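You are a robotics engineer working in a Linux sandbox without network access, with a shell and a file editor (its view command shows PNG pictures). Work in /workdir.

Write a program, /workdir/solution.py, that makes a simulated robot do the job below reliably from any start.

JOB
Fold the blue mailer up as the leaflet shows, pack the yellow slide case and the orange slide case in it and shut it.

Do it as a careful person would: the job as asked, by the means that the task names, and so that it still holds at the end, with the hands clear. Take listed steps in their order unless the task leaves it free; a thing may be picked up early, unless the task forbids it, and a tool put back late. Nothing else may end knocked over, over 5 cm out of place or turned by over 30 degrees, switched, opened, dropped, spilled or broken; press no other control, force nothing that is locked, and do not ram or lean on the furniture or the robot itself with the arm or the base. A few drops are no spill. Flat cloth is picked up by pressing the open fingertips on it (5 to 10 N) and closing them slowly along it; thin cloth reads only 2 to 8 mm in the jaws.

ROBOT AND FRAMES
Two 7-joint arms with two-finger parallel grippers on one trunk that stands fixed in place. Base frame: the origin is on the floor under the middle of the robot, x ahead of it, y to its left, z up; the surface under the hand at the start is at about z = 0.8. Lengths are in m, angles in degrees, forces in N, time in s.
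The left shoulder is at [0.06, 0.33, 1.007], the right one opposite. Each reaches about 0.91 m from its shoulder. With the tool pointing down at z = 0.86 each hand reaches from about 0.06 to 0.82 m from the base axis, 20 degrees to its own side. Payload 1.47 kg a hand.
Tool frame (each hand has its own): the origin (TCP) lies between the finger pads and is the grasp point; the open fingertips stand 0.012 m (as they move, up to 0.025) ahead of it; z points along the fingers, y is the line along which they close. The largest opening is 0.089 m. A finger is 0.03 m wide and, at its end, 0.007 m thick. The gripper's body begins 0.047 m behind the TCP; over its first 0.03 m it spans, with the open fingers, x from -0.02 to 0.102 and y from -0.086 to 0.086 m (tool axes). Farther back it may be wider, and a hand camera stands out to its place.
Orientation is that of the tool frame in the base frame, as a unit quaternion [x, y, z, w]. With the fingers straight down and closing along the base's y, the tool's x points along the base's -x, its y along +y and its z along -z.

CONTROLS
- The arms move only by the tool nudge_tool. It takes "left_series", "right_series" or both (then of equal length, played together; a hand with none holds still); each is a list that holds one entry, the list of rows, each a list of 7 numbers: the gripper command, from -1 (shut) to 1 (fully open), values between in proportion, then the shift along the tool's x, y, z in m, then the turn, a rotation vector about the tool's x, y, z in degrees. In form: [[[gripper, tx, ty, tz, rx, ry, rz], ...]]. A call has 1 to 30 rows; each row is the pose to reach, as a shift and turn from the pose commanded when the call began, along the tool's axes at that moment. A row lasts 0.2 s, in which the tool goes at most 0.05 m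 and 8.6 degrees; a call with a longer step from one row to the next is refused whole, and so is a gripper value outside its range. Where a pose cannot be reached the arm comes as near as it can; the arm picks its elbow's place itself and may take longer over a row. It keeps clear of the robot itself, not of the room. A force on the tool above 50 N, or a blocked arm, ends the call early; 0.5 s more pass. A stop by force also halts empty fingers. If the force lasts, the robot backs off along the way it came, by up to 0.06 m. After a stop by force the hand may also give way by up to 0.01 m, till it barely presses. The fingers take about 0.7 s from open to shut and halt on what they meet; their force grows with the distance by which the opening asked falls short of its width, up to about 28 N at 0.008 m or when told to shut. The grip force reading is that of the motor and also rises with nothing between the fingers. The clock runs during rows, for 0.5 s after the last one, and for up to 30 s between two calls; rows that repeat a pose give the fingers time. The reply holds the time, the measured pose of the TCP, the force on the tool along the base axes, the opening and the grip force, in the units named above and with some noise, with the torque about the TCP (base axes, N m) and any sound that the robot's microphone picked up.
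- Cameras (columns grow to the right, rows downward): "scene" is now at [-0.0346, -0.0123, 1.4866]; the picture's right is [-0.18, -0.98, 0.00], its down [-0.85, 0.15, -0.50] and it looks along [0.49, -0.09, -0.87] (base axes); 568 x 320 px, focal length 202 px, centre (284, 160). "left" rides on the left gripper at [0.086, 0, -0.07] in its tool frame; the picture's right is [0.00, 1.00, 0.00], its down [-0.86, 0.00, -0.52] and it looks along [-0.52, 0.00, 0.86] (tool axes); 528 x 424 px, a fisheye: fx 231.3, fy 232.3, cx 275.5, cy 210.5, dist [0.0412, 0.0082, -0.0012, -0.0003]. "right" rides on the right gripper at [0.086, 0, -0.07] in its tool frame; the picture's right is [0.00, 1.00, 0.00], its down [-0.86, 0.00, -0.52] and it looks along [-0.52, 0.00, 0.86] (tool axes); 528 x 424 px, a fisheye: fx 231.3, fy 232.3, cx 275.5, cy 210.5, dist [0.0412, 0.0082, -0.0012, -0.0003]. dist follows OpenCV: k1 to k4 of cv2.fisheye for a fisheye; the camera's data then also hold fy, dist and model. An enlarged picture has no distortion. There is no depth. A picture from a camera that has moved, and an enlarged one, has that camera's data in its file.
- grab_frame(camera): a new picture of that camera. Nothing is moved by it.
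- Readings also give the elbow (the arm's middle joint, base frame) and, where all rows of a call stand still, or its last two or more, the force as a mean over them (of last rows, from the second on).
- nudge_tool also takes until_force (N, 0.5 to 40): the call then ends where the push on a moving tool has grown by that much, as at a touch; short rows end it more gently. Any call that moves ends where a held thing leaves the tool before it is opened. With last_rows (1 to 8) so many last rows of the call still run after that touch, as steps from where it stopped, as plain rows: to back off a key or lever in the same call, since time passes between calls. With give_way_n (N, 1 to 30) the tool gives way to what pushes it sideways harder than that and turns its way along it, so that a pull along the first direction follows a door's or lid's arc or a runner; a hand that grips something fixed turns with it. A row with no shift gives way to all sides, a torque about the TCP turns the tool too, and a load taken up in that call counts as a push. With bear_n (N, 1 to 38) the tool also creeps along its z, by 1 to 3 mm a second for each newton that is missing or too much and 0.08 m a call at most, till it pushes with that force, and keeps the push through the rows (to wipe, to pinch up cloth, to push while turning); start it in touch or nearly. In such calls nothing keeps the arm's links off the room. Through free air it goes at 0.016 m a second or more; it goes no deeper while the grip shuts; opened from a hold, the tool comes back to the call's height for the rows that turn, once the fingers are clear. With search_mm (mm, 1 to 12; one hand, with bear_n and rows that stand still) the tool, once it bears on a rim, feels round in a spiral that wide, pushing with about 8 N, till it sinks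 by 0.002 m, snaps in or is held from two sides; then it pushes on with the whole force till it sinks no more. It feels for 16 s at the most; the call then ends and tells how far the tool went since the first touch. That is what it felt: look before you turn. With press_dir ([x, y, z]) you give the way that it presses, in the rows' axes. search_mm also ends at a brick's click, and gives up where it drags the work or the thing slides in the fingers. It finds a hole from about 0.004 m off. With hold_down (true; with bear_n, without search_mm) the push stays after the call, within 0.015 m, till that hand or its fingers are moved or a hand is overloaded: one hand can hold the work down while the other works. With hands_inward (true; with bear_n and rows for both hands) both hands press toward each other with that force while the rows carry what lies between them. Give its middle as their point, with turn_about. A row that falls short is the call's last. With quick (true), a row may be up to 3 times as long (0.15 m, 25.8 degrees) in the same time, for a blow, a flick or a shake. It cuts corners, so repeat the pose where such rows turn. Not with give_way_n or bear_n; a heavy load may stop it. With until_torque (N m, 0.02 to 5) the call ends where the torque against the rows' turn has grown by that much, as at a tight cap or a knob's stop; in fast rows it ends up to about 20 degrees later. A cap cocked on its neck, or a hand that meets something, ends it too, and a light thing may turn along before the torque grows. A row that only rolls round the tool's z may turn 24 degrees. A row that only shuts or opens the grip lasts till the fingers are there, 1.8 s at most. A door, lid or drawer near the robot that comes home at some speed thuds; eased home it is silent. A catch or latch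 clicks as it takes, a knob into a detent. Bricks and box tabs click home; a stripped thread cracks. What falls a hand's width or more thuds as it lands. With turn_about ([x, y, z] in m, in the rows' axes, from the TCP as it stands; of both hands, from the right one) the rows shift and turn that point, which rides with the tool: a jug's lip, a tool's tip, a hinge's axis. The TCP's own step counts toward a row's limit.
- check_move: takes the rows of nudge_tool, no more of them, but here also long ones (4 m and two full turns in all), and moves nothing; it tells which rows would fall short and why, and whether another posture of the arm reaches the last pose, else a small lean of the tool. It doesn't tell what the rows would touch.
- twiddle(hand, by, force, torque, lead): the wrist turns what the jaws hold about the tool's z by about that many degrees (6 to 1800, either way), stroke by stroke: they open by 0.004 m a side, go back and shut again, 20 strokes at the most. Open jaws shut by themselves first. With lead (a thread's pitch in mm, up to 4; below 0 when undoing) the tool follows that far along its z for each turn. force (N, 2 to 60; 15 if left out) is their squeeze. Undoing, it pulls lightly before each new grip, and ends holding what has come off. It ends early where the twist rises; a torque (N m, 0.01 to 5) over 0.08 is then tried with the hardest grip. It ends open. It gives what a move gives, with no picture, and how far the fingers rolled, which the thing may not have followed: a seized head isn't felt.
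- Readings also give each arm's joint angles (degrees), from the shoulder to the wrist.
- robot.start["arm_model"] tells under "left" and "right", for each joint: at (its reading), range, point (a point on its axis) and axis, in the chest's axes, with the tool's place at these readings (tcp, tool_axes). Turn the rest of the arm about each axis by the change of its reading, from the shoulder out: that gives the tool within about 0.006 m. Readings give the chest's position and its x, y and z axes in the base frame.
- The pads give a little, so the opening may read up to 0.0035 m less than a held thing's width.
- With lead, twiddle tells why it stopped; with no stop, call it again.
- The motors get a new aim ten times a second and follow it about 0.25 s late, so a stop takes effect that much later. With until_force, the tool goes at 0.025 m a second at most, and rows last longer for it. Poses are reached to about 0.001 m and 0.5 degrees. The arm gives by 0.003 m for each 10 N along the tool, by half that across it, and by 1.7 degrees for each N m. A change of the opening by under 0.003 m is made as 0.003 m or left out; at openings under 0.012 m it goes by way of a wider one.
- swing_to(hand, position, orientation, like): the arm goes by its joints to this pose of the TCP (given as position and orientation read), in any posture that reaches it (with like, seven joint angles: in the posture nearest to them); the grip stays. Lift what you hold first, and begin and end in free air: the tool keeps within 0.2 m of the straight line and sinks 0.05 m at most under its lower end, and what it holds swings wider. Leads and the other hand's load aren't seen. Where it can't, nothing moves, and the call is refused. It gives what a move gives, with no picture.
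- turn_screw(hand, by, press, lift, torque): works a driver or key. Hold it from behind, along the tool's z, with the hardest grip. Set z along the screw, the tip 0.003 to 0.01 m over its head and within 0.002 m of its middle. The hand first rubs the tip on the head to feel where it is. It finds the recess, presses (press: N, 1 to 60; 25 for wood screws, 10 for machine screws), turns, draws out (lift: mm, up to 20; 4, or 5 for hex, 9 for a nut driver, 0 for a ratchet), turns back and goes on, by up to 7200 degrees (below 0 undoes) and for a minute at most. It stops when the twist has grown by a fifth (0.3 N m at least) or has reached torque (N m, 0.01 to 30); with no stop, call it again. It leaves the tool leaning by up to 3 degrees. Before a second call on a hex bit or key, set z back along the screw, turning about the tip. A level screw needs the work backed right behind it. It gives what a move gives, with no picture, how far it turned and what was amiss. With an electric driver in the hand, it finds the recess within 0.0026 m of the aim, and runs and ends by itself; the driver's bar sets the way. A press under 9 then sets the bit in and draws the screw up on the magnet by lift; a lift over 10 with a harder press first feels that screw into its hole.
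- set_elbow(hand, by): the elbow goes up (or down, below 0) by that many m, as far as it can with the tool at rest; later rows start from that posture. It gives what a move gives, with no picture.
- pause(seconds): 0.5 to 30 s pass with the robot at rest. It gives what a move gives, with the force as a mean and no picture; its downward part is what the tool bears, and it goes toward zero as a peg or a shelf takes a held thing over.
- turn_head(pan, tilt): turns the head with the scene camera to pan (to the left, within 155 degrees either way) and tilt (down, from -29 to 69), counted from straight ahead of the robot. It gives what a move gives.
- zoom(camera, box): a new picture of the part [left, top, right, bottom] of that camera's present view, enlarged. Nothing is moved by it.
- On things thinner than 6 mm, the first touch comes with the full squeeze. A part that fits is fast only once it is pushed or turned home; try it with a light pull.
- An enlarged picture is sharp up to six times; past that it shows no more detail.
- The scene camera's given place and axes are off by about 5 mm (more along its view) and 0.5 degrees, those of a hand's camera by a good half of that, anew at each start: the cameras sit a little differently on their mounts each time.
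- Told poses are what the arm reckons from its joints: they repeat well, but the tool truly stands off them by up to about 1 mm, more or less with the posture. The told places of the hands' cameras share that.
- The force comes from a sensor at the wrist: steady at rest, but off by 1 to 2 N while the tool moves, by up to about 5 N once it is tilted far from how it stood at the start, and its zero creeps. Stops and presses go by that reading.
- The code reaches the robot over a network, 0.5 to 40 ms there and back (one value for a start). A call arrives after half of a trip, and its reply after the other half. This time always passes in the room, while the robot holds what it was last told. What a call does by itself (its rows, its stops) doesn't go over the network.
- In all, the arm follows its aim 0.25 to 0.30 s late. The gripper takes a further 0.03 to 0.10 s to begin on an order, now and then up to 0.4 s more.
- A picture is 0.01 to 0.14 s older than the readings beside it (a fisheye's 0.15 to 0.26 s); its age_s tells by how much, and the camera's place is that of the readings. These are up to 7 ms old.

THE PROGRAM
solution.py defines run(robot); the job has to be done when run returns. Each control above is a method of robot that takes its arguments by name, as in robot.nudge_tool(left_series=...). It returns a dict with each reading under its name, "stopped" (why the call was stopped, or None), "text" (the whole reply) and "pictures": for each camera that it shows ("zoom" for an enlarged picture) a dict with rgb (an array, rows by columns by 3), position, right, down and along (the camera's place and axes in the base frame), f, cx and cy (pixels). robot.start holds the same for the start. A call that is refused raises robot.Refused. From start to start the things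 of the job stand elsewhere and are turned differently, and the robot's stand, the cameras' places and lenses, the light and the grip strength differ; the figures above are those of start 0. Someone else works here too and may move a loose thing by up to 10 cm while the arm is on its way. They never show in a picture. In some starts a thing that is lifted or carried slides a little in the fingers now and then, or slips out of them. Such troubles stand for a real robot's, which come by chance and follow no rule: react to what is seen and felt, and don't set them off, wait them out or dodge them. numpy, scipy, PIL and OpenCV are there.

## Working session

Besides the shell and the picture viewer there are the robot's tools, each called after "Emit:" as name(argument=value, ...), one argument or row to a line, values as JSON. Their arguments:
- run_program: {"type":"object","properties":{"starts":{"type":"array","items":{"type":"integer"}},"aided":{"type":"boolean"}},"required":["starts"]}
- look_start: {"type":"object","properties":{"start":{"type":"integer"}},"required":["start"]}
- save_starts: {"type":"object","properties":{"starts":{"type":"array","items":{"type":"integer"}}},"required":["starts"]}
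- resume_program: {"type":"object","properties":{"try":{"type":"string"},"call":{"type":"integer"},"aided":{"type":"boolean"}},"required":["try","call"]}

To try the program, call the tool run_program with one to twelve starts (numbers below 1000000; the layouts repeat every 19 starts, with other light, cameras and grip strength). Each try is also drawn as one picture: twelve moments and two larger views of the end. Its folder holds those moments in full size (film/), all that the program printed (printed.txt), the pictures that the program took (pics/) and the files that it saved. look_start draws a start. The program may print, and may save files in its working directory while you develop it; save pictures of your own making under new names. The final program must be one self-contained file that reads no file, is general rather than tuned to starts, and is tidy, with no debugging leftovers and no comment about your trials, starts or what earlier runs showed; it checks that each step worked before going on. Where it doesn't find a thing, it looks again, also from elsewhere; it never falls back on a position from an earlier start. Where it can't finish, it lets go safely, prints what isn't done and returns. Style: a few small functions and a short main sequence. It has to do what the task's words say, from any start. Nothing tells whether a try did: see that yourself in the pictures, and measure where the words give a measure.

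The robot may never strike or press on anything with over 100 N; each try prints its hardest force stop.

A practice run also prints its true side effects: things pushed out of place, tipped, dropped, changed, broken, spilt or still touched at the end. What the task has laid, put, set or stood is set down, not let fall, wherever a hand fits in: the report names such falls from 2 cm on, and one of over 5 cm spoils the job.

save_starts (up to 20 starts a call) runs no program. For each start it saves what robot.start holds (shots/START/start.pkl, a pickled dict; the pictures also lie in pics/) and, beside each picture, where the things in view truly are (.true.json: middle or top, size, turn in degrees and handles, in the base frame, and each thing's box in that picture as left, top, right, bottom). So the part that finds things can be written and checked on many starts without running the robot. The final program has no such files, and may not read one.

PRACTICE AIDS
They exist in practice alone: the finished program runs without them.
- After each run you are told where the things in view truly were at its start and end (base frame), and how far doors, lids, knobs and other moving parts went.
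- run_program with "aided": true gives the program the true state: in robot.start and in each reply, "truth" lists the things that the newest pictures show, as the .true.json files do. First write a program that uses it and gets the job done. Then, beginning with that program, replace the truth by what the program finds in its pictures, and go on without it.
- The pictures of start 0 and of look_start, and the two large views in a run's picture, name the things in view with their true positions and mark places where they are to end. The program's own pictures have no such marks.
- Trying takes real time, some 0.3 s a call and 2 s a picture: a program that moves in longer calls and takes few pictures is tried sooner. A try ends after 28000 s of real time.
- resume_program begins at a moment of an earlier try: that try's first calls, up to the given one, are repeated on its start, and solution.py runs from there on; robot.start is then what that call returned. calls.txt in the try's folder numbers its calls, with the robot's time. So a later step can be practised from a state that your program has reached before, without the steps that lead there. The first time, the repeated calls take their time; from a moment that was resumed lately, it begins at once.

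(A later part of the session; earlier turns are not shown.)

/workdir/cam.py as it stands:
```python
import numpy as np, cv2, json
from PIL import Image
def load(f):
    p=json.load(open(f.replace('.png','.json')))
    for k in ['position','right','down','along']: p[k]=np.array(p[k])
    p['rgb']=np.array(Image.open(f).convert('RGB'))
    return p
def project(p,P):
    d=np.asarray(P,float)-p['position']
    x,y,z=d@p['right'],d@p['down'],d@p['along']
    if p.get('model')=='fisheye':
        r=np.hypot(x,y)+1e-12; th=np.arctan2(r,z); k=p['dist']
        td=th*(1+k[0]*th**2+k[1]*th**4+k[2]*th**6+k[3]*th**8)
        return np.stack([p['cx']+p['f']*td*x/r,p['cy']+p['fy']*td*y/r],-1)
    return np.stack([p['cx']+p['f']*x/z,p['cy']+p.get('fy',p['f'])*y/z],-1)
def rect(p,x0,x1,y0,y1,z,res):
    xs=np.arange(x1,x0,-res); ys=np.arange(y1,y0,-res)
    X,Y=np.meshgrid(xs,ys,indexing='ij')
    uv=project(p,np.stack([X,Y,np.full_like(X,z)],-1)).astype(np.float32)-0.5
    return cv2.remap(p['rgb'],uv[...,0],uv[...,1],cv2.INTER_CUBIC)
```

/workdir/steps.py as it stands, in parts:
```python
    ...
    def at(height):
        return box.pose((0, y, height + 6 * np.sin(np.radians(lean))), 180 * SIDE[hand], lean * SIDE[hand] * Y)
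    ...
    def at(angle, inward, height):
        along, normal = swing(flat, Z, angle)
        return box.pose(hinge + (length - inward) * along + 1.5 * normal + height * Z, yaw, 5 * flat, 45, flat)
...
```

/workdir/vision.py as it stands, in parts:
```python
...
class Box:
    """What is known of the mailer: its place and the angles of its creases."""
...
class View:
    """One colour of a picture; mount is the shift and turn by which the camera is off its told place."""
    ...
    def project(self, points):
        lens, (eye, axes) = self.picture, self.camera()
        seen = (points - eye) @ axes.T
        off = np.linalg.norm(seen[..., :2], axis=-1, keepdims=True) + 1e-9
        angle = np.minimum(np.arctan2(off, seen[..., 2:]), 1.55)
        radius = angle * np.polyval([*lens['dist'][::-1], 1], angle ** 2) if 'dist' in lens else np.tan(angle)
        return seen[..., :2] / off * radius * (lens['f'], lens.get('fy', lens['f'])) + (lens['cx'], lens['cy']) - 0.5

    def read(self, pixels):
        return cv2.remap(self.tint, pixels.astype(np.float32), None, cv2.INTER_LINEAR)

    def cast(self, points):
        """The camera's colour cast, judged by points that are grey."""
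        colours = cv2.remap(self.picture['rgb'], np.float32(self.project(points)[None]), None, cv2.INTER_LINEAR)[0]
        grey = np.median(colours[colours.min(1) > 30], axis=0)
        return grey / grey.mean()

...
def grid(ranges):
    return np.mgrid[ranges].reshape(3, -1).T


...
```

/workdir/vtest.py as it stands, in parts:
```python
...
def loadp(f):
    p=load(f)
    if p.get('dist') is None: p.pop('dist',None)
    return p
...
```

```bash
cd /workdir && cat steps.py main.py
```

```text
# ---------------------------------------------------------------- moves that the steps share

def travel(arms, box, goals):
    """Takes the hands up, across and down to their goals in free air, and zeroes their forces there."""
    arms.keep_hold()
    above = {hand: shifted(goal, Z * max(0, box.place[2] + TRAVEL_HEIGHT - goal[2])) for hand, goal in goals.items()}
    free = arms.move({hand: [shifted(arms.aim[hand], Z * max(0, top[2] - arms.aim[hand][2])), top]
                      for hand, top in above.items()}, rest=1)
    for hand in goals:
        if free and len(goals) == 2:
            arms.raise_elbow(hand, above[hand])
        if (abs(arms.measured(hand) - arms.aim[hand]) > (2, 2, 2, 0.8, 0.8, 0.8, 1, 1)).any():
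            arms.aim[hand] = arms.measured(hand)
    if not (free and arms.move({hand: [above[hand], goal] for hand, goal in goals.items()}, 30, rest=1)):
        raise Unfinished('a hand is blocked on its way')
    arms.zero.update({hand: np.array(arms.reply[hand + '_force']) for hand in goals})


def lookout(box, hand, y, yaw=270):
    """From here the hand's camera looks along the mailer, or across it with a yaw of 180."""
    return box.pose((0, y, 110), yaw * SIDE[hand])


def inspect(arms, box, hand, y, expected, yaw=270):
    """Surveys the mailer from two places above y, after creases were folded to about the expected angles."""
    box.angles.update(expected)
    for higher in (0, 110):
        views = []
        for aside in (0 * X, 70 * box.way(X if yaw == 270 else -Y)):
            travel(arms, box, {hand: shifted(lookout(box, hand, y, yaw), aside + higher * Z)})
            views += look(arms, 'blue', [hand])
        if survey(box, views, *expected):
            return
    raise Unfinished('the mailer is not to be seen')


def hold(arms, box, hand, y, lean, force, watch):
    """Pins the mailer down at y with shut fingers, while the other hand looks on from above watch."""
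    def at(height):
        return box.pose((0, y, height + 6 * np.sin(np.radians(lean))), 180 * SIDE[hand], lean * SIDE[hand] * Y)
    for _ in range(3):
        travel(arms, box, {hand: at(110), OTHER[hand]: lookout(box, OTHER[hand], watch)})
        if not survey(box, look(arms, 'blue', [OTHER[hand]])):
            inspect(arms, box, OTHER[hand], watch, {})
        travel(arms, box, {hand: at(6)})
        arms.press(hand, force)
        if survey(box, look(arms, 'blue', [OTHER[hand]])) and np.linalg.norm(arms.position(hand) - at(3)[:3]) < 15:
            return
        arms.ease_off(hand)
    raise Unfinished('the mailer does not stay under the holding hand')


def drag(arms, box, hand, by):
    """Slides the mailer under the holding hand, which lags a little, and lets go of it."""
    arms.press(hand, 10)
    arms.shift(hand, by * (1 + 5 / np.linalg.norm(by)), 5)
    box.place[:3] += by
    arms.ease_off(hand)


def pry(arms, box, hand, yaw, hinge, flat, length):
    """Bends a flat panel up by the friction of a pad on its edge, so that the edge stays off the board."""
    def at(angle, inward, height):
        along, normal = swing(flat, Z, angle)
        return box.pose(hinge + (length - inward) * along + 1.5 * normal + height * Z, yaw, 5 * flat, 45, flat)
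    outward = box.way(flat)
    travel(arms, box, {hand: at(0, -7, 8)})
    for _ in range(2):
        arms.move({hand: [at(0, -7, -2.5)]}, 4)
        floor, push = min(2, arms.position(hand)[2] - at(0, -7, 0)[2]) - 1.2, 5.5
        arms.move({hand: [at(0, push, floor)]}, 3)
        while arms.force(hand) @ outward < 13 and push < 13:
            push += min(4, (14.5 - arms.force(hand) @ outward) / 1.6)
            arms.move({hand: [at(0, push, floor)]}, 3)
        arms.move({hand: [at(angle, push, floor) for angle in np.linspace(4, 48, 7)]})
        caught = arms.force(hand) @ outward > 3
        arms.move({hand: [shifted(arms.aim[hand], 10 * outward), at(24, -7, 0), at(0, -7, 6)]}, 8)
        if caught:
            return


def fold(arms, box, name, y, watch, peak, dwell, wanted):
    """With the left hand, folds a flat panel over to peak, till it springs back to no less than wanted."""
    _, flat, crease, corners = PANELS[name]
    hinge, length = crease * flat + (0, y, 1.5), max(np.array(corners) @ flat[:2]) - crease
    yaw, steepest = 270 if flat[0] else 180, 25 if 'side' in name else 14

    def at(angle):
        along, normal = swing(flat, Z, angle)
        lean, edge = np.interp(angle, (80, 150), (5, steepest)), hinge + length * along + 1.5 * normal
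        if angle < 84:
            margin = np.interp(angle, (50, 84), (5, 0))
            point = edge - min(8 + margin, edge[2] - 1) * Z - margin * flat
        else:
            point = edge - 8 * along + 6 * max(0, np.sin(np.radians(angle + lean - 180))) * normal
        return box.pose(point, yaw, lean * flat, 45, flat)
    for _ in range(7):
        start = max(12, box.angles[name] - 25)
        if box.angles[name] > 25:
            travel(arms, box, {'left': shifted(at(start), 7 * box.way(flat))})
            peak, dwell = peak + 5, dwell * 1.5
        else:
            pry(arms, box, 'left', yaw, hinge, flat, length)
        arms.move({'left': [at(angle) for angle in np.linspace(start, peak, int((peak - start) / 9))]}, 10)
        arms.settle('left', 17)
        bent = np.linalg.norm(arms.force('left')) > 1.8
        arms.robot.pause(seconds=min(dwell, 30) if bent else 0.5)
        arms.move({'left': [at(angle) for angle in np.linspace(peak - 10, 0.4 * peak, 6)]})
        inspect(arms, box, 'left', watch, {name: wanted + 5 if bent else 15})
        if box.angles[name] >= wanted:
            return
    if box.angles[name] < wanted - 12:
        raise Unfinished(f'the {name} does not stay folded')


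# ---------------------------------------------------------------- the blank

def find_blank(arms, box):
    """Finds the blank, feels its height, and learns from its outline how the hand cameras sit."""
    def shape(values):
        arms.mount['left'][:], arms.mount['right'][:] = values[4:10], values[10:]
        return mailer_faces(values[:4], {})
    spread = np.r_[10, 10, 10, 3, np.tile(np.repeat((3, 0.3), 3), 2)]
    for attempt in range(3):
        views = look(arms, 'blue', arms.mount)
        place, share = search(views, mailer_faces(np.zeros(4), {}), box.place[2], range(-30, 31, 3))
        if share < 0.7:
            travel(arms, box, {h: box.pose((-60, SIDE[h] * (200 + 100 * attempt), 300), 0, gap=45) for h in OTHER})
            continue
        box.place, views = place, views[:2]
        for yaw in (90, 180, 270):
            travel(arms, box, {h: box.pose((0, 60 + 170 * SIDE[h], 110), yaw * SIDE[h], gap=45) for h in OTHER})
            views += look(arms, 'blue')
        values = fit(views, shape, np.r_[place, np.zeros(12)], spread, (20, 12, 6, 3))
        if min(agreement([view], shape(values)) for view in views[2:]) < ENOUGH_EDGE_POINTS:
            continue
        box.place = values[:4]
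        travel(arms, box, {'right': box.pose((0, -40, 13), -270)})
        if arms.shift('right', -22 * Z, 1.5, until_force=3):
            continue
        values[2], spread[2] = arms.position('right')[2] - tip_length(0) - 3, 0
        values[4:] = 0
        values = fit(views, shape, values, spread, (14, 8, 4, 3))
        shape(values)
        box.place = values[:4]
        board = box.at(grid(np.s_[-132:133:264, -200:300:5, 0:1]))
        arms.cast.update({hand: view.cast(board) for hand, view in zip(OTHER, views[-2:])})
        return
    raise Unfinished('the blank is not to be found')


def make_room(arms, box):
    """Draws the blank away from a case that lies where a finger has to go."""
    for _ in range(2):
        inspect(arms, box, 'right', -110, {})
        views = look(arms, 'yellow', ['right']) + look(arms, 'orange', ['right'])
        if all(view.share(box.at(grid(np.s_[-25:26:2, -202:-177:2, 18:19]))) < 0.03 for view in views):
            return
        hold(arms, box, 'right', -40, 30, 10, 150)
        drag(arms, box, 'right', box.way(21 * Y))


def fold_sides(arms, box):
    hold(arms, box, 'right', -40, 35, 32, 90)
    for end in ENDS:
        fold(arms, box, end + ' side', 30, 50, 149, 12, 82)


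def fold_ear(arms, box, hand, name):
    """Leads shut fingers round the crease of an ear, which stands on its edge."""
    sign, flat = ENDS[name.split()[0]], PANELS[name][1]

    def at(angle):
        along, normal = swing(flat, -sign * X, angle)
        finger = max(abs(normal[:2]) @ (6, 15), abs(normal[:2]) @ (12.5, 8))
        return box.pose((77.5 * sign, 0, 10) + 74 * flat + 34 * along + (1.5 + finger) * normal, 270 * SIDE[hand])
    start, peak = box.angles[name] - 25, 150 if box.angles[name] < 40 else 162
    travel(arms, box, {hand: at(start)})
    arms.move({hand: [at(angle) for angle in np.linspace(start + 10, peak, 16)]})
    arms.robot.pause(seconds=4)
    arms.move({hand: [at(angle) for angle in np.linspace(peak - 15, 55, 5)]})


def fold_ears(arms, box, hand, part):
    for _ in range(4):
        ears = [name for name in PANELS if part in name and box.angles[name] < 70]
        if not ears:
            return
        for name in ears:
            fold_ear(arms, box, hand, name)
        inspect(arms, box, hand, 50 * SIDE[hand], dict.fromkeys(ears, 85))
    raise Unfinished(f'a {part} does not stay in')


def turn_ears_in(arms, box):
    box.angles.update({name: -17 for name in PANELS if name.endswith(' ear')})
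    fold_ears(arms, box, 'left', 'back ear')
    arms.ease_off('right')
    hold(arms, box, 'left', 48, 35, 32, -80)
    fold_ears(arms, box, 'right', 'front ear')


# ---------------------------------------------------------------- the front wall

LOCKED = {'near side': 89, 'far side': 89, 'near front ear': 89.5, 'far front ear': 89.5,
          'front wall': 89.5, 'wall top': 82, 'inner wall': 97}
SPRUNG = {'front wall': 55, 'wall top': 40, 'inner wall': 40}


def front_pose(box, y, z, lean, gap=0, pad=None):
    """The right hand on the mailer's middle line, its wrist leant toward the front."""
    return box.pose((0, y, z), -180, -lean * Y, gap, pad)


def raise_front(arms, box):
    """Lifts the front wall by the edge of the inner wall, so that a finger gets under it."""
    def at(wall, knee, inward=6.2):
        _, y, z = (0, -76.5, 1.5) + 48 * swing(-Y, Z, wall)[0] + 47.5 * swing(-Y, Z, wall + knee)[0]
        return front_pose(box, y + inward, max(z - 9, 2.7), 22, 45, -Y)
    arc = ((0, 10), (4, 17), (9, 22), (16, 27), (25, 30), (35, 34), (45, 37), (55, 38))
    for _ in range(5):
        pry(arms, box, 'right', -180, np.array([0, -121.5, 1.5]), -Y, 50.5)
        arms.move({'right': [at(0, 10, -4)] + [at(*angles) for angles in arc]}, 8)
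        arms.move({'right': [front_pose(box, y, z, 22, 45, -Y) for y, z in ((-150, 60), (-165, 90))]}, 15)
        inspect(arms, box, 'right', -120, {'front wall': 28, 'inner wall': 15})
        if box.angles['front wall'] > 18:
            return
    raise Unfinished('the front wall does not come up')


def crease_top(arms, box, way, dwell):
    """Pushes the front wall upright from below, goes over it by way, and presses the wall top flat on the ears."""
    for _ in range(3):
        travel(arms, box, {'right': front_pose(box, -172, 12, 35)})
        push = [front_pose(box, y, z, 35) for y, z in ((-125, 14), (-105, 28), (-86.5, 38))]
        if arms.move({'right': push}, 8) and arms.move({'right': [front_pose(box, *point) for point in way]}, 3):
            break
        inspect(arms, box, 'right', -120, {'front wall': 45})
    else:
        raise Unfinished('the front wall jams')
    for z in (40, 36, 32, 28):
        arms.move({'right': [front_pose(box, way[-1][0], z, 0)]}, 3, rest=4)
        if arms.position('right')[2] < front_pose(box, 0, 48.3, 0)[2]:
            break
    arms.robot.pause(seconds=dwell)


def roll_pose(box, angle, lean, gap=None, along=28):
    """The right hand astride the front wall, its inner finger on the inner wall, which is rolled over by angle."""
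    down, normal = swing(-Y, Z, 90 + angle)
    across, up = swing(Y, Z, lean)[0], swing(Y, Z, lean + 90)[0]
    finger = max(0, -6 * across @ normal, -(12.5 * across + 8 * up) @ normal)
    _, y, z = (0, -76.5, 46.5) + 6.5 * swing(-Y, Z, 90 + angle / 2)[0] + along * down + (1.5 + finger) * normal
    return front_pose(box, y, z, lean, (y + 78) / across[1] if gap is None else gap, Y)


def pinch_pose(box, gap, depth, lean=12):
    """The right hand leant inward, its outer pad reaching depth down past the front wall's upper edge."""
    _, y, z = (0, -78, 47) - depth * swing(Z, Y, lean)[0]
    return np.r_[front_pose(box, y, z, -lean, max(gap, (-68.5 - y) / np.cos(np.radians(lean))), -Y)[:7], gap]


def straddle_front(arms, box, again):
    """Creases the wall top and gets astride it. Once the inner wall has been bent, the way over the top is lower."""
    if again:
        crease_top(arms, box, ((-82, 46, 35), (-78, 51, 35), (-72, 53, 22), (-67, 52, 8), (-65, 46, 0)), 20)
        travel(arms, box, {'right': shifted(roll_pose(box, 90, 25), box.way(-35 * Y))})
    else:
        over = ((-83, 60, 35), (-75, 66, 25), (-66, 64, 12), (-66, 57, 0), (-68, 50, 0), (-69, 45, 0))
        crease_top(arms, box, over, 4)
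        opening = ((80, 0, 0, 9), (80, 0, 64, 14), (80, 25, 64, 22))
        arms.move({'right': [roll_pose(box, *stage) for stage in opening]}, 4, rest=2)


def roll_front(arms, box):
    """Rolls the inner wall in; a low, slanting pinch lifts its tabs over the base, and they drop into their slots.

    Tells whether the fingers closed on both walls lying together.
    """
    arms.move({'right': [roll_pose(box, *stage) for stage in ((90, 25), (110, 20), (130, 12), (145, 5))]}, 3)
    for _ in range(4):
        for stage in ((33, 28), (27, 29), (21, 28), (14, 27), (7, 26)):
            arms.move({'right': [pinch_pose(box, *stage)]}, 3, rest=1)
        if arms.gap('right') < 16:
            break
    doubled = 10 < arms.gap('right') < 16
    for stage in ((12, 30), (16, 33), (20, 33)):
        arms.move({'right': [pinch_pose(box, *stage)]}, 3, rest=1)
    arms.move({'right': [front_pose(box, -70, z, 0, 40) for z in (22, 60)]}, 10)
    return doubled


def fold_front(arms, box):
    raise_front(arms, box)
    arms.clicks = 0
    for attempt in range(3):
        straddle_front(arms, box, attempt > 0)
        doubled = roll_front(arms, box)
        box.angles.update(LOCKED)
        inspect(arms, box, 'right', -30, {'front wall': 89} if doubled else SPRUNG, 180)
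        if doubled and box.angles['front wall'] > 70:
            break
    else:
        raise Unfinished('the tabs are not in their slots')
    box.angles.update(LOCKED)
    for z in (42, 37, 32):
        arms.move({'right': [front_pose(box, -69, 60, 0)]}, 20)
        arms.move({'right': [front_pose(box, -69, z, 0)]}, 3, rest=2)
        if arms.clicks >= 2:
            break


# ---------------------------------------------------------------- the lid

def crease_lid(arms, box):
    """Folds the wings square, and the tuck only half way: its spring is what keeps the lid shut."""
    if box.place[0] < 336:  # The left arm cannot fold up tightly enough to reach a wing just below its shoulder.
        drag(arms, box, 'left', min(24, 341 - box.place[0]) * X)
    arms.ease_off('left')
    hold(arms, box, 'right', 168, 30, 32, 290)
    for end in ENDS:
        fold(arms, box, end + ' wing', 226, 260, 176, 6, 90)
    fold(arms, box, 'tuck', 0, 260, 92, 0.5, 33)


def raise_back(arms, box):
    """Wedges a slanting finger under the lid and pushes lid and back wall upright."""
    def at(y, z):
        return box.pose((0, y, z), 180, 45 * Y)
    for _ in range(3):
        arms.ease_off('right')
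        hold(arms, box, 'right', -25, 12, 20, 200)
        travel(arms, box, {'left': at(315, 6)})
        arms.move({'left': [at(278, 5), at(268, 10), at(254, 13)]}, 6)
        wedge = [(67.5, -24.5) + 187 * swing(Y, Z, angle)[0][1:] for angle in (20, 30, 40, 50)]
        push = [(76.5, 1.5) + radius * swing(Y, Z, angle)[0][1:] for radius, angle in ((130, 58), (100, 75), (85, 90))]
        arms.move({'left': [at(*point) for point in wedge + push]}, 12)
        arms.robot.pause(seconds=4)
        arms.move({'left': [at(120, 70), at(200, 55)]}, 15)
        arms.ease_off('right')
        inspect(arms, box, 'right', 10, {'back wall': 45}, 180)
        if box.angles['back wall'] > 30:
            return
        arms.move({'left': [at(330, 30)]})
    raise Unfinished('the back wall does not come up')


def lid_pose(box, opening, wall=90):
    """The left hand astride the lid's crease: one finger behind the back wall, one on the lid, open by opening."""
    lean = min(45, opening + 13)
    (along, normal), across = swing(Y, Z, 180 - opening), swing(-Y, Z, lean)[0]
    point = (0, 76.5, 1.5) + 45.5 * swing(Y, Z, wall)[0] + 52 * along + (1.5 + max(0, -6 * across @ normal)) * normal
    return box.pose(point, 180, lean * Y, max(55, (point[1] - 78) / across[1]), -Y)


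def fence_pose(box, y, z, lean=0):
    """The right hand with the narrow sides of its fingers toward the mailer, their corners at y, z."""
    return box.pose((0, y, z) - 15 * swing(Y, Z, lean)[0], -270, -lean * Y, 40)


def lower_lid(arms, box, dwell):
    """The left hand lowers the lid; the right one braces the front wall, then leads the tuck in behind it."""
    travel(arms, box, {'right': fence_pose(box, -88, 40, 40)})
    arms.move({'right': [fence_pose(box, -78.5, 40, 40)], 'left': [lid_pose(box, 135, 45)]}, 10, rest=2)
    stages = ((115, 62), (100, 78), (88, 88), (70,), (55,), (40,), (30,), (22,))
    arms.move({'left': [lid_pose(box, *stage) for stage in stages]}, 6)
    arms.move({'right': [fence_pose(box, *point) for point in ((-95, 42, 40), (-106, 60, 20), (-102, 76))]}, 10)
    arc = [(-57, 89.5) + 36.5 * swing(-Y, -Z, angle - 22)[0][1:] for angle in (45, 60, 75, 90, 100)]
    arms.move({'right': [fence_pose(box, *point) for point in arc]}, 3)
    arms.move({'right': [fence_pose(box, -66, 51)], 'left': [lid_pose(box, 16), lid_pose(box, 10)]}, 2)
    arms.move({'right': [fence_pose(box, -90, 55)]}, 4)
    arms.move({'left': [lid_pose(box, 4), lid_pose(box, -2)]}, 2)
    arms.robot.pause(seconds=dwell)
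    arms.move({'left': [shifted(arms.aim['left'], box.way(way)) for way in ((0, 8, 10), (0, 120, 40))]}, 8)


def shut(arms, box):
    for dwell in (8, 16, 30):
        inspect(arms, box, 'right', -30, {}, 180)
        lower_lid(arms, box, dwell)
        travel(arms, box, {'right': lookout(box, 'right', -30, 180)})
        if look(arms, 'orange', ['right'])[0].share(box.at(grid(np.s_[-50:51:4, -50:1:4, 21:22]))) > 0.1:
            box.angles.update({'back wall': 60, 'lid': 50})
            continue
        box.angles.update({'back wall': 87, 'tuck': 87})
        inspect(arms, box, 'right', 0, {'lid': 93}, 180)
        if box.angles['lid'] > 85:
            return
    raise Unfinished('the lid does not stay shut')


# ---------------------------------------------------------------- the slide cases

def grasp_pose(case, height, gap):
    """The right hand across the case, with the tips of the shut grip at height over its middle."""
    yaw, lean = wrap(case[3], 180) - 180, np.r_[case[4:], 0]
    return np.r_[pose(case[:3] - height * attitude(yaw, lean).apply(Z), yaw, lean, CASE[1])[:7], gap]


def fit_case(views, guess):
    """The case's pose near guess, lying flat or propped on an edge, or None if the last view does not bear it out."""
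    spread = np.array([10, 10, 8, 8, 10, 10])
    x, y, _, yaw, *_ = flat = fit(views, case_faces, np.r_[guess, 0, 0], spread, (14, 8, 5, 3))
    leans = [turn(Z, yaw + side).apply(20 * X)[:2] for side in range(0, 360, 90)]
    propped = [fit(views, case_faces, np.r_[x, y, guess[2], yaw, lean], spread, (5, 4, 3)) for lean in leans]
    case = max([flat] + propped, key=lambda case: agreement(views, case_faces(case)) - np.hypot(*case[4:]) / 2)
    return case if agreement(views[-1:], case_faces(case)) > 30 else None


def find_case(arms, box, colour):
    """Looks for a slide case from one place after another, and measures it from two sides."""
    for attempt, (x, y) in enumerate(((0, -250), (0, -150), (-40, -380), (60, -280), (-60, -200), (0, -60))):
        travel(arms, box, {'right': box.pose((x, y, 170), -180, gap=72)})
        views = look(arms, colour, ['right'])
        spot, share = search(views, case_faces(np.zeros(6)), box.place[2] + 14, range(0, 180, 6))
        if share > 0.45:
            guess, aside = spot - (0, 0, 7, 0), attempt % 3 * 25 * (Z - X)
            travel(arms, box, {'right': shifted(grasp_pose(np.r_[guess, 0, 0], 70, 72), aside)})
            case = fit_case(views + look(arms, colour, ['right']), guess)
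            if case is not None:
                return case
    raise Unfinished(f'the {colour} slide case is not to be found')


def holds_case(arms):
    return abs(arms.gap('right') - CASE[1]) < 6 and arms.reply['right_grip_force'] > 8


def pick(arms, box, case):
    """Takes the case by the upper half of its sides, which leaves room for the fingers in the mailer."""
    arms.move({'right': [grasp_pose(case, 45, 72), grasp_pose(case, 16, 72)]}, 15)
    if arms.move({'right': [grasp_pose(case, -1, 72)]}, 5, until_force=8):
        arms.move({'right': [grasp_pose(case, -1, 47)]}, rest=3)
    if not holds_case(arms):
        arms.move({'right': [np.r_[arms.aim['right'][:7], 72]]}, rest=2)
        return False
    level = np.r_[case[:2], box.place[2] + 75, case[3], 0, 0]
    arms.move({'right': [grasp_pose(case, 15, 47), grasp_pose(level, -1, 47)]}, 12)
    return holds_case(arms)


def place(arms, box, colour, y):
    """Carries the case just over the front wall and sets it down at y; tells whether it came all the way."""
    def at(y, z, gap=47):
        return np.r_[box.pose((x, y, z), -180, gap=CASE[1])[:7], gap]
    x = 0
    arms.move({'right': [at(-125, 74)]}, 25)
    if not holds_case(arms):
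        return False
    held, share = search(look(arms, colour, ['right']), case_faces(np.zeros(6)), box.place[2] + 81, box.place[3:])
    off_centre = box.local(held[:3])[0]
    if share > 0.45 and 6 < abs(off_centre) < 55:
        x = -off_centre
    arms.move({'right': [at(-125, 74), at(-24, 74)]}, 25)
    if y > 0:
        arms.move({'right': [at(-20, 35), at(y, 25)]}, 12)
    if holds_case(arms):
        arms.move({'right': [at(y, 9.5)]}, 5, until_force=8)
    arrived = holds_case(arms)
    arms.move({'right': [np.r_[arms.aim['right'][:7], 60]]}, rest=3)
    arms.shift('right', 25 * Z, 10)
    return arrived


def lies_packed(arms, box, colour, y):
    """Whether the case lies flat at y in the mailer, clear of where the wings and the tuck go."""
    guess = np.r_[box.at((0, y, 12)), box.place[3]]
    travel(arms, box, {'right': lookout(box, 'right', 0, 180)})
    case = fit_case(look(arms, colour, ['right']), guess)
    return case is not None and (abs(box.local(np.vstack(case_faces(case))) - (0, y, 0)) < (63, 36, 30)).all()


def pack(arms, box, colour, y):
    for _ in range(6):
        inspect(arms, box, 'right', 0, {}, 180)
        case = find_case(arms, box, colour)
        if pick(arms, box, case) and place(arms, box, colour, y) and lies_packed(arms, box, colour, y):
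            return
    raise Unfinished(f'the {colour} slide case does not lie flat in the mailer')


def withdraw(arms, box):
    """Sets down a case that is still held, and takes the hands clear."""
    if holds_case(arms):
        arms.shift('right', Z * (box.place[2] - arms.aim['right'][2]), 5, until_force=6)
    arms.move({hand: [np.r_[arms.measured(hand)[:7], arms.gap(hand) + 8]] for hand in OTHER}, rest=2)
    arms.move({hand: [shifted(arms.aim[hand], (0, 0, 40)), shifted(arms.aim[hand], (0, 50 * SIDE[hand], 90))]
               for hand in OTHER}, 20)
# ---------------------------------------------------------------- the job

STEPS = [('find the blank', find_blank),
         ('make room for the fingers', make_room),
         ('fold the sides up', fold_sides),
         ('turn the ears in', turn_ears_in),
         ('roll and lock the front wall', fold_front),
         ('fold the wings and the tuck', crease_lid),
         ('raise the back wall', raise_back),
         ('pack the yellow slide case', lambda arms, box: pack(arms, box, 'yellow', 41)),
         ('pack the orange slide case', lambda arms, box: pack(arms, box, 'orange', -24)),
         ('shut the lid', shut)]


def run(robot):
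    arms, box = Arms(robot), Box()
    for number, (_, step) in enumerate(STEPS):
        try:
            step(arms, box)
        except (Unfinished, robot.Refused) as reason:
            print(f'Stopped: {reason}. Not done:', ', '.join(title for title, _ in STEPS[number:]))
            break
    withdraw(arms, box)
```

```bash
cd /workdir && cat t8.py t12.py t6.py vtest.py mk.py
```

```text
exec(open('vtest.py').read())
ims=[]
for f in sys.argv[2:]:
    p=loadp(f); v=View(p,sys.argv[1],np.zeros(6),runcast(f.split('/pics')[0]))
    ims+=[p['rgb'],np.dstack([(v.tint*255).clip(0,255).astype(np.uint8)]*3)]
save(ims,'pics/a.png',2)
exec(open('vtest.py').read())
import os
ims=[]
for s in range(200):
    if not os.path.exists(f'shots/{s}'): continue
    f=f'shots/{s}/pics/000_right.png'; p=loadp(f)
    t=json.load(open(f.replace('.png','.true.json'))); t=t['things'] if isinstance(t,dict) else t
    T={a['name']:a for a in t}; box=Box(); box.place=np.r_[1000*np.array(T['blue mailer']['centre'][:2]),815,0]
    cast=View(p,'blue',np.zeros(6),1).cast(box.at(grid(np.s_[-132:133:264, -200:300:5, 0:1])))
    out=[]
    for n in ('yellow','orange'):
        v=View(p,n,np.zeros(6),cast); spot,share=search([v],case_faces(np.zeros(6)),829,range(0,180,6))
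        a=T.get(n+' slide case')
        if not a: continue
        c=1000*np.array(a['centre']); e=np.linalg.norm(spot[:2]-c[:2])
        G=grid(np.s_[200:700:4,-550:400:4,805:806]); G=G[np.linalg.norm(G[:,:2]-c[:2],axis=1)>80]
        fp=sum((v.read(v.project(g)[None])>0.25).sum() for g in np.array_split(G,4))*16/5720
        if fp>0.25: out.append(f'{n} FP {fp:.2f}')
        if (share<0.7 or e>10) and v.project(c)[1]>35:
            out.append(f'{n} {share:.2f} {e:.0f}')
            q=v.project(c).astype(int); pad=lambda im:np.pad(im,((60,60),(60,60),(0,0)))[q[1]:q[1]+120,q[0]:q[0]+120]
            ims+=[pad(p['rgb']),pad(np.dstack([(v.tint*255).clip(0,255).astype(np.uint8)]*3))]
    if out: print(s,cast.round(2),*out)
save(ims,'pics/a.png',8)
exec(open('vtest.py').read())
import time
src=open('steps.py').read(); exec(src[src.index('def fit_case'):src.index('def find_case')])
files=sorted(f for r in sys.argv[1].split(',') for f in glob.glob(f'runs/{r}*/cs*.pkl'))
E=[]; t0=time.process_time()
for f in files:
    d=pickle.load(open(f,'rb'))
    if not d['truth']: continue
    n,t=min(d['truth'].items(),key=lambda t:np.linalg.norm(1000*np.array(t[1]['centre'][:2])-d['guess'][:2]))
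    V=[View(p,n.split()[0],m,runcast(f.rsplit('/',1)[0])) for p,m in d['views']]
    c=fit_case(V,d['guess'][:4])
    if c is None: print(f[5:-4],n[0],len(V),'None',(d['guess'][:3]-1000*np.array(t['centre'])).round()); continue
    a=[agreement([v],case_faces(c)) for v in V]; e=c[:3]-1000*np.array(t['centre']); tilt=np.hypot(*c[4:])
    if 'v' in sys.argv or t['tilt'] or tilt>5 or abs(e).max()>4: print(f[5:-4],n[0],a,e.round(1),c[4:].round(0),t['tilt'])
    if abs(e).max()<12 and t['tilt']%180==0: E.append((n[0],len(V),*e,min(a),*c[4:]))
for n in 'yo':
    for k in (2,1):
        x=np.array([e[2:] for e in E if e[:2]==(n,k)])
        if len(x): print(n,k,len(x),x.mean(0).round(1),x.std(0).round(1),x[:,3].min())
print((time.process_time()-t0)/len(files))
import sys,json,pickle,cv2
exec(open('core.py').read()); exec(open('vision.py').read())
from cam import load
def loadp(f):
    p=load(f)
    if p.get('dist') is None: p.pop('dist',None)
    return p
def draw(view,faces,scale=2,reach=3):
    im=cv2.resize(view.picture['rgb'],None,fx=scale,fy=scale,interpolation=cv2.INTER_CUBIC)
    for pts,c in ((outline(view,faces)[1],(255,0,0)),(edges(view,faces,reach)[1],(0,255,0))):
        for q in pts: cv2.circle(im,tuple(int(v) for v in ((q+0.5)*scale-0.5)*16),16,c,-1,cv2.LINE_AA,4)
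    return im
def save(ims,f,cols=2):
    from PIL import Image
    h=max(i.shape[0] for i in ims); w=max(i.shape[1] for i in ims)
    W=np.zeros((h*((len(ims)+cols-1)//cols),w*cols,3),np.uint8)
    for k,i in enumerate(ims): W[k//cols*h:k//cols*h+i.shape[0],k%cols*w:k%cols*w+i.shape[1]]=i
    Image.fromarray(W).save(f)
import glob,functools
@functools.cache
def runcast(d,cam='right'):
    l=[l for l in open(d+'/log.txt') if l.startswith('mount')][0]
    box=Box(); box.place=np.array(l.split('[')[-1].strip(' ]\n').split(),float)
    f=sorted(glob.glob(d+f'/pics/0*_{cam}.png'))[4]
    return View(loadp(f),'blue',np.zeros(6),1).cast(box.at(grid(np.s_[-132:133:264, -200:300:5, 0:1])))
"""mk.py final | mk.py [first=N] [last=N] [at=TRY/CALL] [peek=a,b] [save=1] [custom=file]"""
import sys,glob
parts=[open(f).read().strip()+'\n' for f in ('core.py','vision.py','steps.py','main.py')]
src='\n\n'.join(parts)
if sys.argv[1:]!=['final']:
    o=dict(a.split('=') for a in sys.argv[1:]); state=None
    if 'at' in o:
        n,call=o['at'].split('/'); d=glob.glob(f'runs/{n}*')[0]
        t=[float(l.split()[1]) for l in open(d+'/calls.txt') if l.split()[0]==call][0]
        a=[x for x in map(eval,open(d+'/state.txt')) if x[0]<=t+0.06][-1]; print(d,t,a[0]); state=a[1]
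    src+=f"\n\nORACLE={o.get('oracle',0)}\nSTATE={state!r}\nFIRST,LAST,SAVE,PEEK,CUSTOM={o.get('first',0)},{o.get('last',10)},{o.get('save',1)},{o.get('peek','').split(',')!r},None\n"+open('dbg.py').read()
    if 'custom' in o: src+=open(o['custom']).read()
open('solution.py','w').write(src)
```

```bash
cd /workdir && cat > t13.py <<'E'
exec(open('vtest.py').read())
import os
R=[]
for s in range(200):
    if not os.path.exists(f'shots/{s}'): continue
    f=f'shots/{s}/pics/000_right.png'; p=loadp(f)
    t=json.load(open(f.replace('.png','.true.json'))); t=t['things'] if isinstance(t,dict) else t
    T={a['name']:a for a in t}; box=Box(); box.place=np.r_[1000*np.array(T['blue mailer']['centre'][:2]),815,0]
    v=View(p,'blue',np.zeros(6),1); cast=v.cast(box.at(grid(np.s_[-132:133:264, -200:300:5, 0:1])))
    out=[]
    for n in ('yellow','orange'):
        a=T.get(n+' slide case')
        if not a: out.append('-'); continue
        c=1000*np.array(a['centre'])+8*Z
        P=c+grid(np.s_[-18:19:3,-18:19:3,0:1]); q=v.project(P)
        if q[:,1].min()<3: out.append('-'); continue
        col=cv2.remap(p['rgb'],np.float32(q[None]),None,cv2.INTER_LINEAR)[0].astype(float)
        m=np.median(col,0); r,g,b=m/cast
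        out.append(f'{n[0]} {m.astype(int)} red {(r-g)/(r+g+20):.2f} gr {(g-b)/(g+b+20):.2f} h {(r-g)/(r-b):.2f}')
    print(s,*out,sep=' | ')
E
python t13.py
```

```text
0 | y [211 194 179] red 0.05 gr 0.03 h 0.65 | o [182 145 144] red 0.12 gr -0.01 h 1.05
1 | - | o [245 223 224] red 0.06 gr -0.01 h 1.09
2 | y [247 223 200] red 0.05 gr 0.03 h 0.68 | o [236 198 188] red 0.09 gr 0.00 h 0.99
3 | y [229 228 207] red 0.03 gr 0.04 h 0.42 | o [216 204 203] red 0.05 gr -0.00 h 1.08
4 | y [238 215 184] red 0.03 gr 0.02 h 0.63 | o [230 206 188] red 0.03 gr -0.01 h 1.70
5 | y [215 195 178] red 0.04 gr 0.02 h 0.72 | o [208 178 172] red 0.07 gr -0.01 h 1.20
6 | y [233 235 220] red 0.02 gr 0.05 h 0.35 | o [235 220 226] red 0.06 gr 0.00 h 0.97
7 | y [226 214 201] red 0.04 gr 0.02 h 0.73 | o [211 191 187] red 0.06 gr -0.00 h 1.04
8 | y [225 209 185] red 0.03 gr 0.03 h 0.49 | o [228 195 187] red 0.07 gr -0.01 h 1.15
9 | y [231 219 196] red 0.03 gr 0.02 h 0.62 | o [211 183 172] red 0.07 gr -0.01 h 1.09
10 | y [252 230 226] red 0.06 gr 0.01 h 0.92 | o [247 223 220] red 0.06 gr 0.00 h 0.95
11 | y [241 234 225] red 0.06 gr 0.02 h 0.73 | o [239 216 219] red 0.09 gr -0.00 h 1.04
12 | y [223 206 165] red 0.02 gr 0.03 h 0.44 | o [223 194 170] red 0.05 gr -0.02 h 1.50
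13 | y [250 248 217] red 0.02 gr 0.04 h 0.41 | o [249 237 227] red 0.04 gr -0.01 h 1.22
14 | y [248 234 221] red 0.03 gr 0.00 h 0.90 | o [243 224 216] red 0.04 gr -0.01 h 1.20
15 | - | o [251 237 238] red 0.06 gr 0.03 h 0.71
16 | y [233 223 201] red 0.02 gr 0.03 h 0.39 | o [232 207 195] red 0.05 gr 0.01 h 0.90
17 | y [224 207 175] red 0.04 gr 0.03 h 0.63 | o [216 185 168] red 0.08 gr -0.01 h 1.09
18 | y [222 214 186] red 0.04 gr 0.03 h 0.58 | o [227 210 199] red 0.06 gr -0.01 h 1.24
19 | y [201 192 185] red 0.06 gr 0.04 h 0.60 | o [177 162 165] red 0.08 gr 0.02 h 0.83
20 | y [244 225 206] red 0.04 gr 0.00 h 0.94 | o [248 220 208] red 0.06 gr -0.01 h 1.24
21 | y [251 232 219] red 0.04 gr 0.01 h 0.75 | o [241 218 216] red 0.05 gr -0.01 h 1.26
22 | y [240 219 198] red 0.06 gr 0.02 h 0.79 | o [234 208 196] red 0.07 gr -0.00 h 1.05
23 | y [219 193 172] red 0.04 gr 0.02 h 0.67 | o [209 179 171] red 0.05 gr -0.01 h 1.38
24 | y [228 217 183] red 0.01 gr 0.03 h 0.31 | o [227 200 184] red 0.05 gr -0.01 h 1.14
25 | y [222 198 180] red 0.03 gr 0.00 h 0.91 | o [208 182 171] red 0.04 gr -0.01 h 1.48
26 | y [254 244 210] red -0.07 gr -0.00 h 0.97 | o [252 211 180] red -0.00 gr 0.00 h -1.26
27 | y [226 202 190] red 0.05 gr 0.02 h 0.71 | o [218 187 184] red 0.07 gr -0.00 h 1.03
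28 | y [254 252 226] red -0.01 gr -0.01 h 0.64 | o [251 226 203] red 0.03 gr -0.01 h 1.27
29 | y [211 203 181] red 0.03 gr 0.02 h 0.64 | o [201 184 175] red 0.05 gr -0.01 h 1.33
30 | y [249 252 231] red 0.02 gr 0.03 h 0.47 | o [243 218 221] red 0.08 gr -0.02 h 1.32
31 | y [240 235 231] red 0.05 gr 0.03 h 0.65 | o [229 213 218] red 0.07 gr 0.01 h 0.90
32 | y [237 215 181] red 0.03 gr 0.03 h 0.48 | o [231 198 181] red 0.05 gr -0.01 h 1.19
33 | - | o [248 220 209] red 0.04 gr -0.00 h 1.06
34 | y [253 244 223] red 0.03 gr 0.02 h 0.63 | o [249 230 221] red 0.05 gr -0.00 h 1.07
35 | y [253 252 233] red 0.02 gr 0.02 h 0.46 | o [252 231 227] red 0.06 gr -0.01 h 1.12
36 | - | o [215 204 215] red 0.07 gr 0.01 h 0.93
37 | y [215 203 200] red 0.06 gr 0.01 h 0.82 | o [214 210 218] red 0.04 gr -0.01 h 1.46
38 | y [236 227 215] red 0.04 gr 0.02 h 0.66 | o [224 199 194] red 0.08 gr 0.01 h 0.91
39 | - | o [210 203 198] red 0.05 gr 0.01 h 0.85
40 | y [239 225 204] red 0.03 gr 0.00 h 0.97 | o [236 220 204] red 0.03 gr -0.01 h 1.43
41 | y [226 199 181] red 0.07 gr 0.03 h 0.72 | o [225 201 189] red 0.06 gr 0.01 h 0.84
42 | y [219 208 188] red 0.02 gr 0.02 h 0.60 | o [245 212 191] red 0.07 gr 0.02 h 0.81
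43 | y [249 238 210] red 0.03 gr 0.02 h 0.53 | o [242 214 205] red 0.06 gr -0.02 h 1.31
44 | y [253 225 196] red 0.05 gr 0.02 h 0.72 | o [252 227 213] red 0.05 gr -0.01 h 1.43
45 | y [237 206 194] red 0.07 gr 0.03 h 0.69 | o [231 200 191] red 0.07 gr 0.03 h 0.74
46 | y [254 250 243] red -0.00 gr -0.01 h 0.02 | o [249 233 230] red 0.02 gr -0.02 h 2.64
47 | y [254 254 248] red -0.00 gr -0.03 h 0.07 | o [254 253 248] red -0.00 gr -0.03 h 0.02
48 | y [224 216 199] red 0.04 gr 0.00 h 0.92 | o [217 201 194] red 0.06 gr -0.02 h 1.44
49 | y [234 230 214] red 0.03 gr 0.02 h 0.57 | o [224 200 202] red 0.07 gr -0.02 h 1.29
50 | y [217 190 171] red 0.06 gr 0.01 h 0.92 | o [243 225 214] red 0.04 gr -0.02 h 2.26
51 | y [251 233 210] red 0.01 gr 0.03 h 0.20 | o [246 211 202] red 0.05 gr 0.00 h 0.93
52 | y [230 226 211] red 0.03 gr 0.00 h 0.89 | o [224 208 204] red 0.06 gr -0.02 h 1.46
53 | y [247 241 236] red 0.05 gr 0.02 h 0.69 | o [245 230 236] red 0.07 gr 0.00 h 0.98
54 | y [238 219 190] red 0.03 gr 0.01 h 0.70 | o [239 215 197] red 0.04 gr -0.01 h 1.49
55 | y [229 226 207] red 0.02 gr 0.04 h 0.33 | o [220 196 192] red 0.07 gr 0.00 h 0.96
56 | y [205 185 158] red 0.06 gr 0.04 h 0.59 | o [209 188 181] red 0.06 gr -0.01 h 1.24
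57 | y [236 229 209] red 0.04 gr 0.02 h 0.67 | o [216 180 171] red 0.12 gr 0.00 h 0.97
58 | y [242 227 202] red 0.03 gr 0.02 h 0.58 | o [235 208 198] red 0.06 gr -0.01 h 1.21
```

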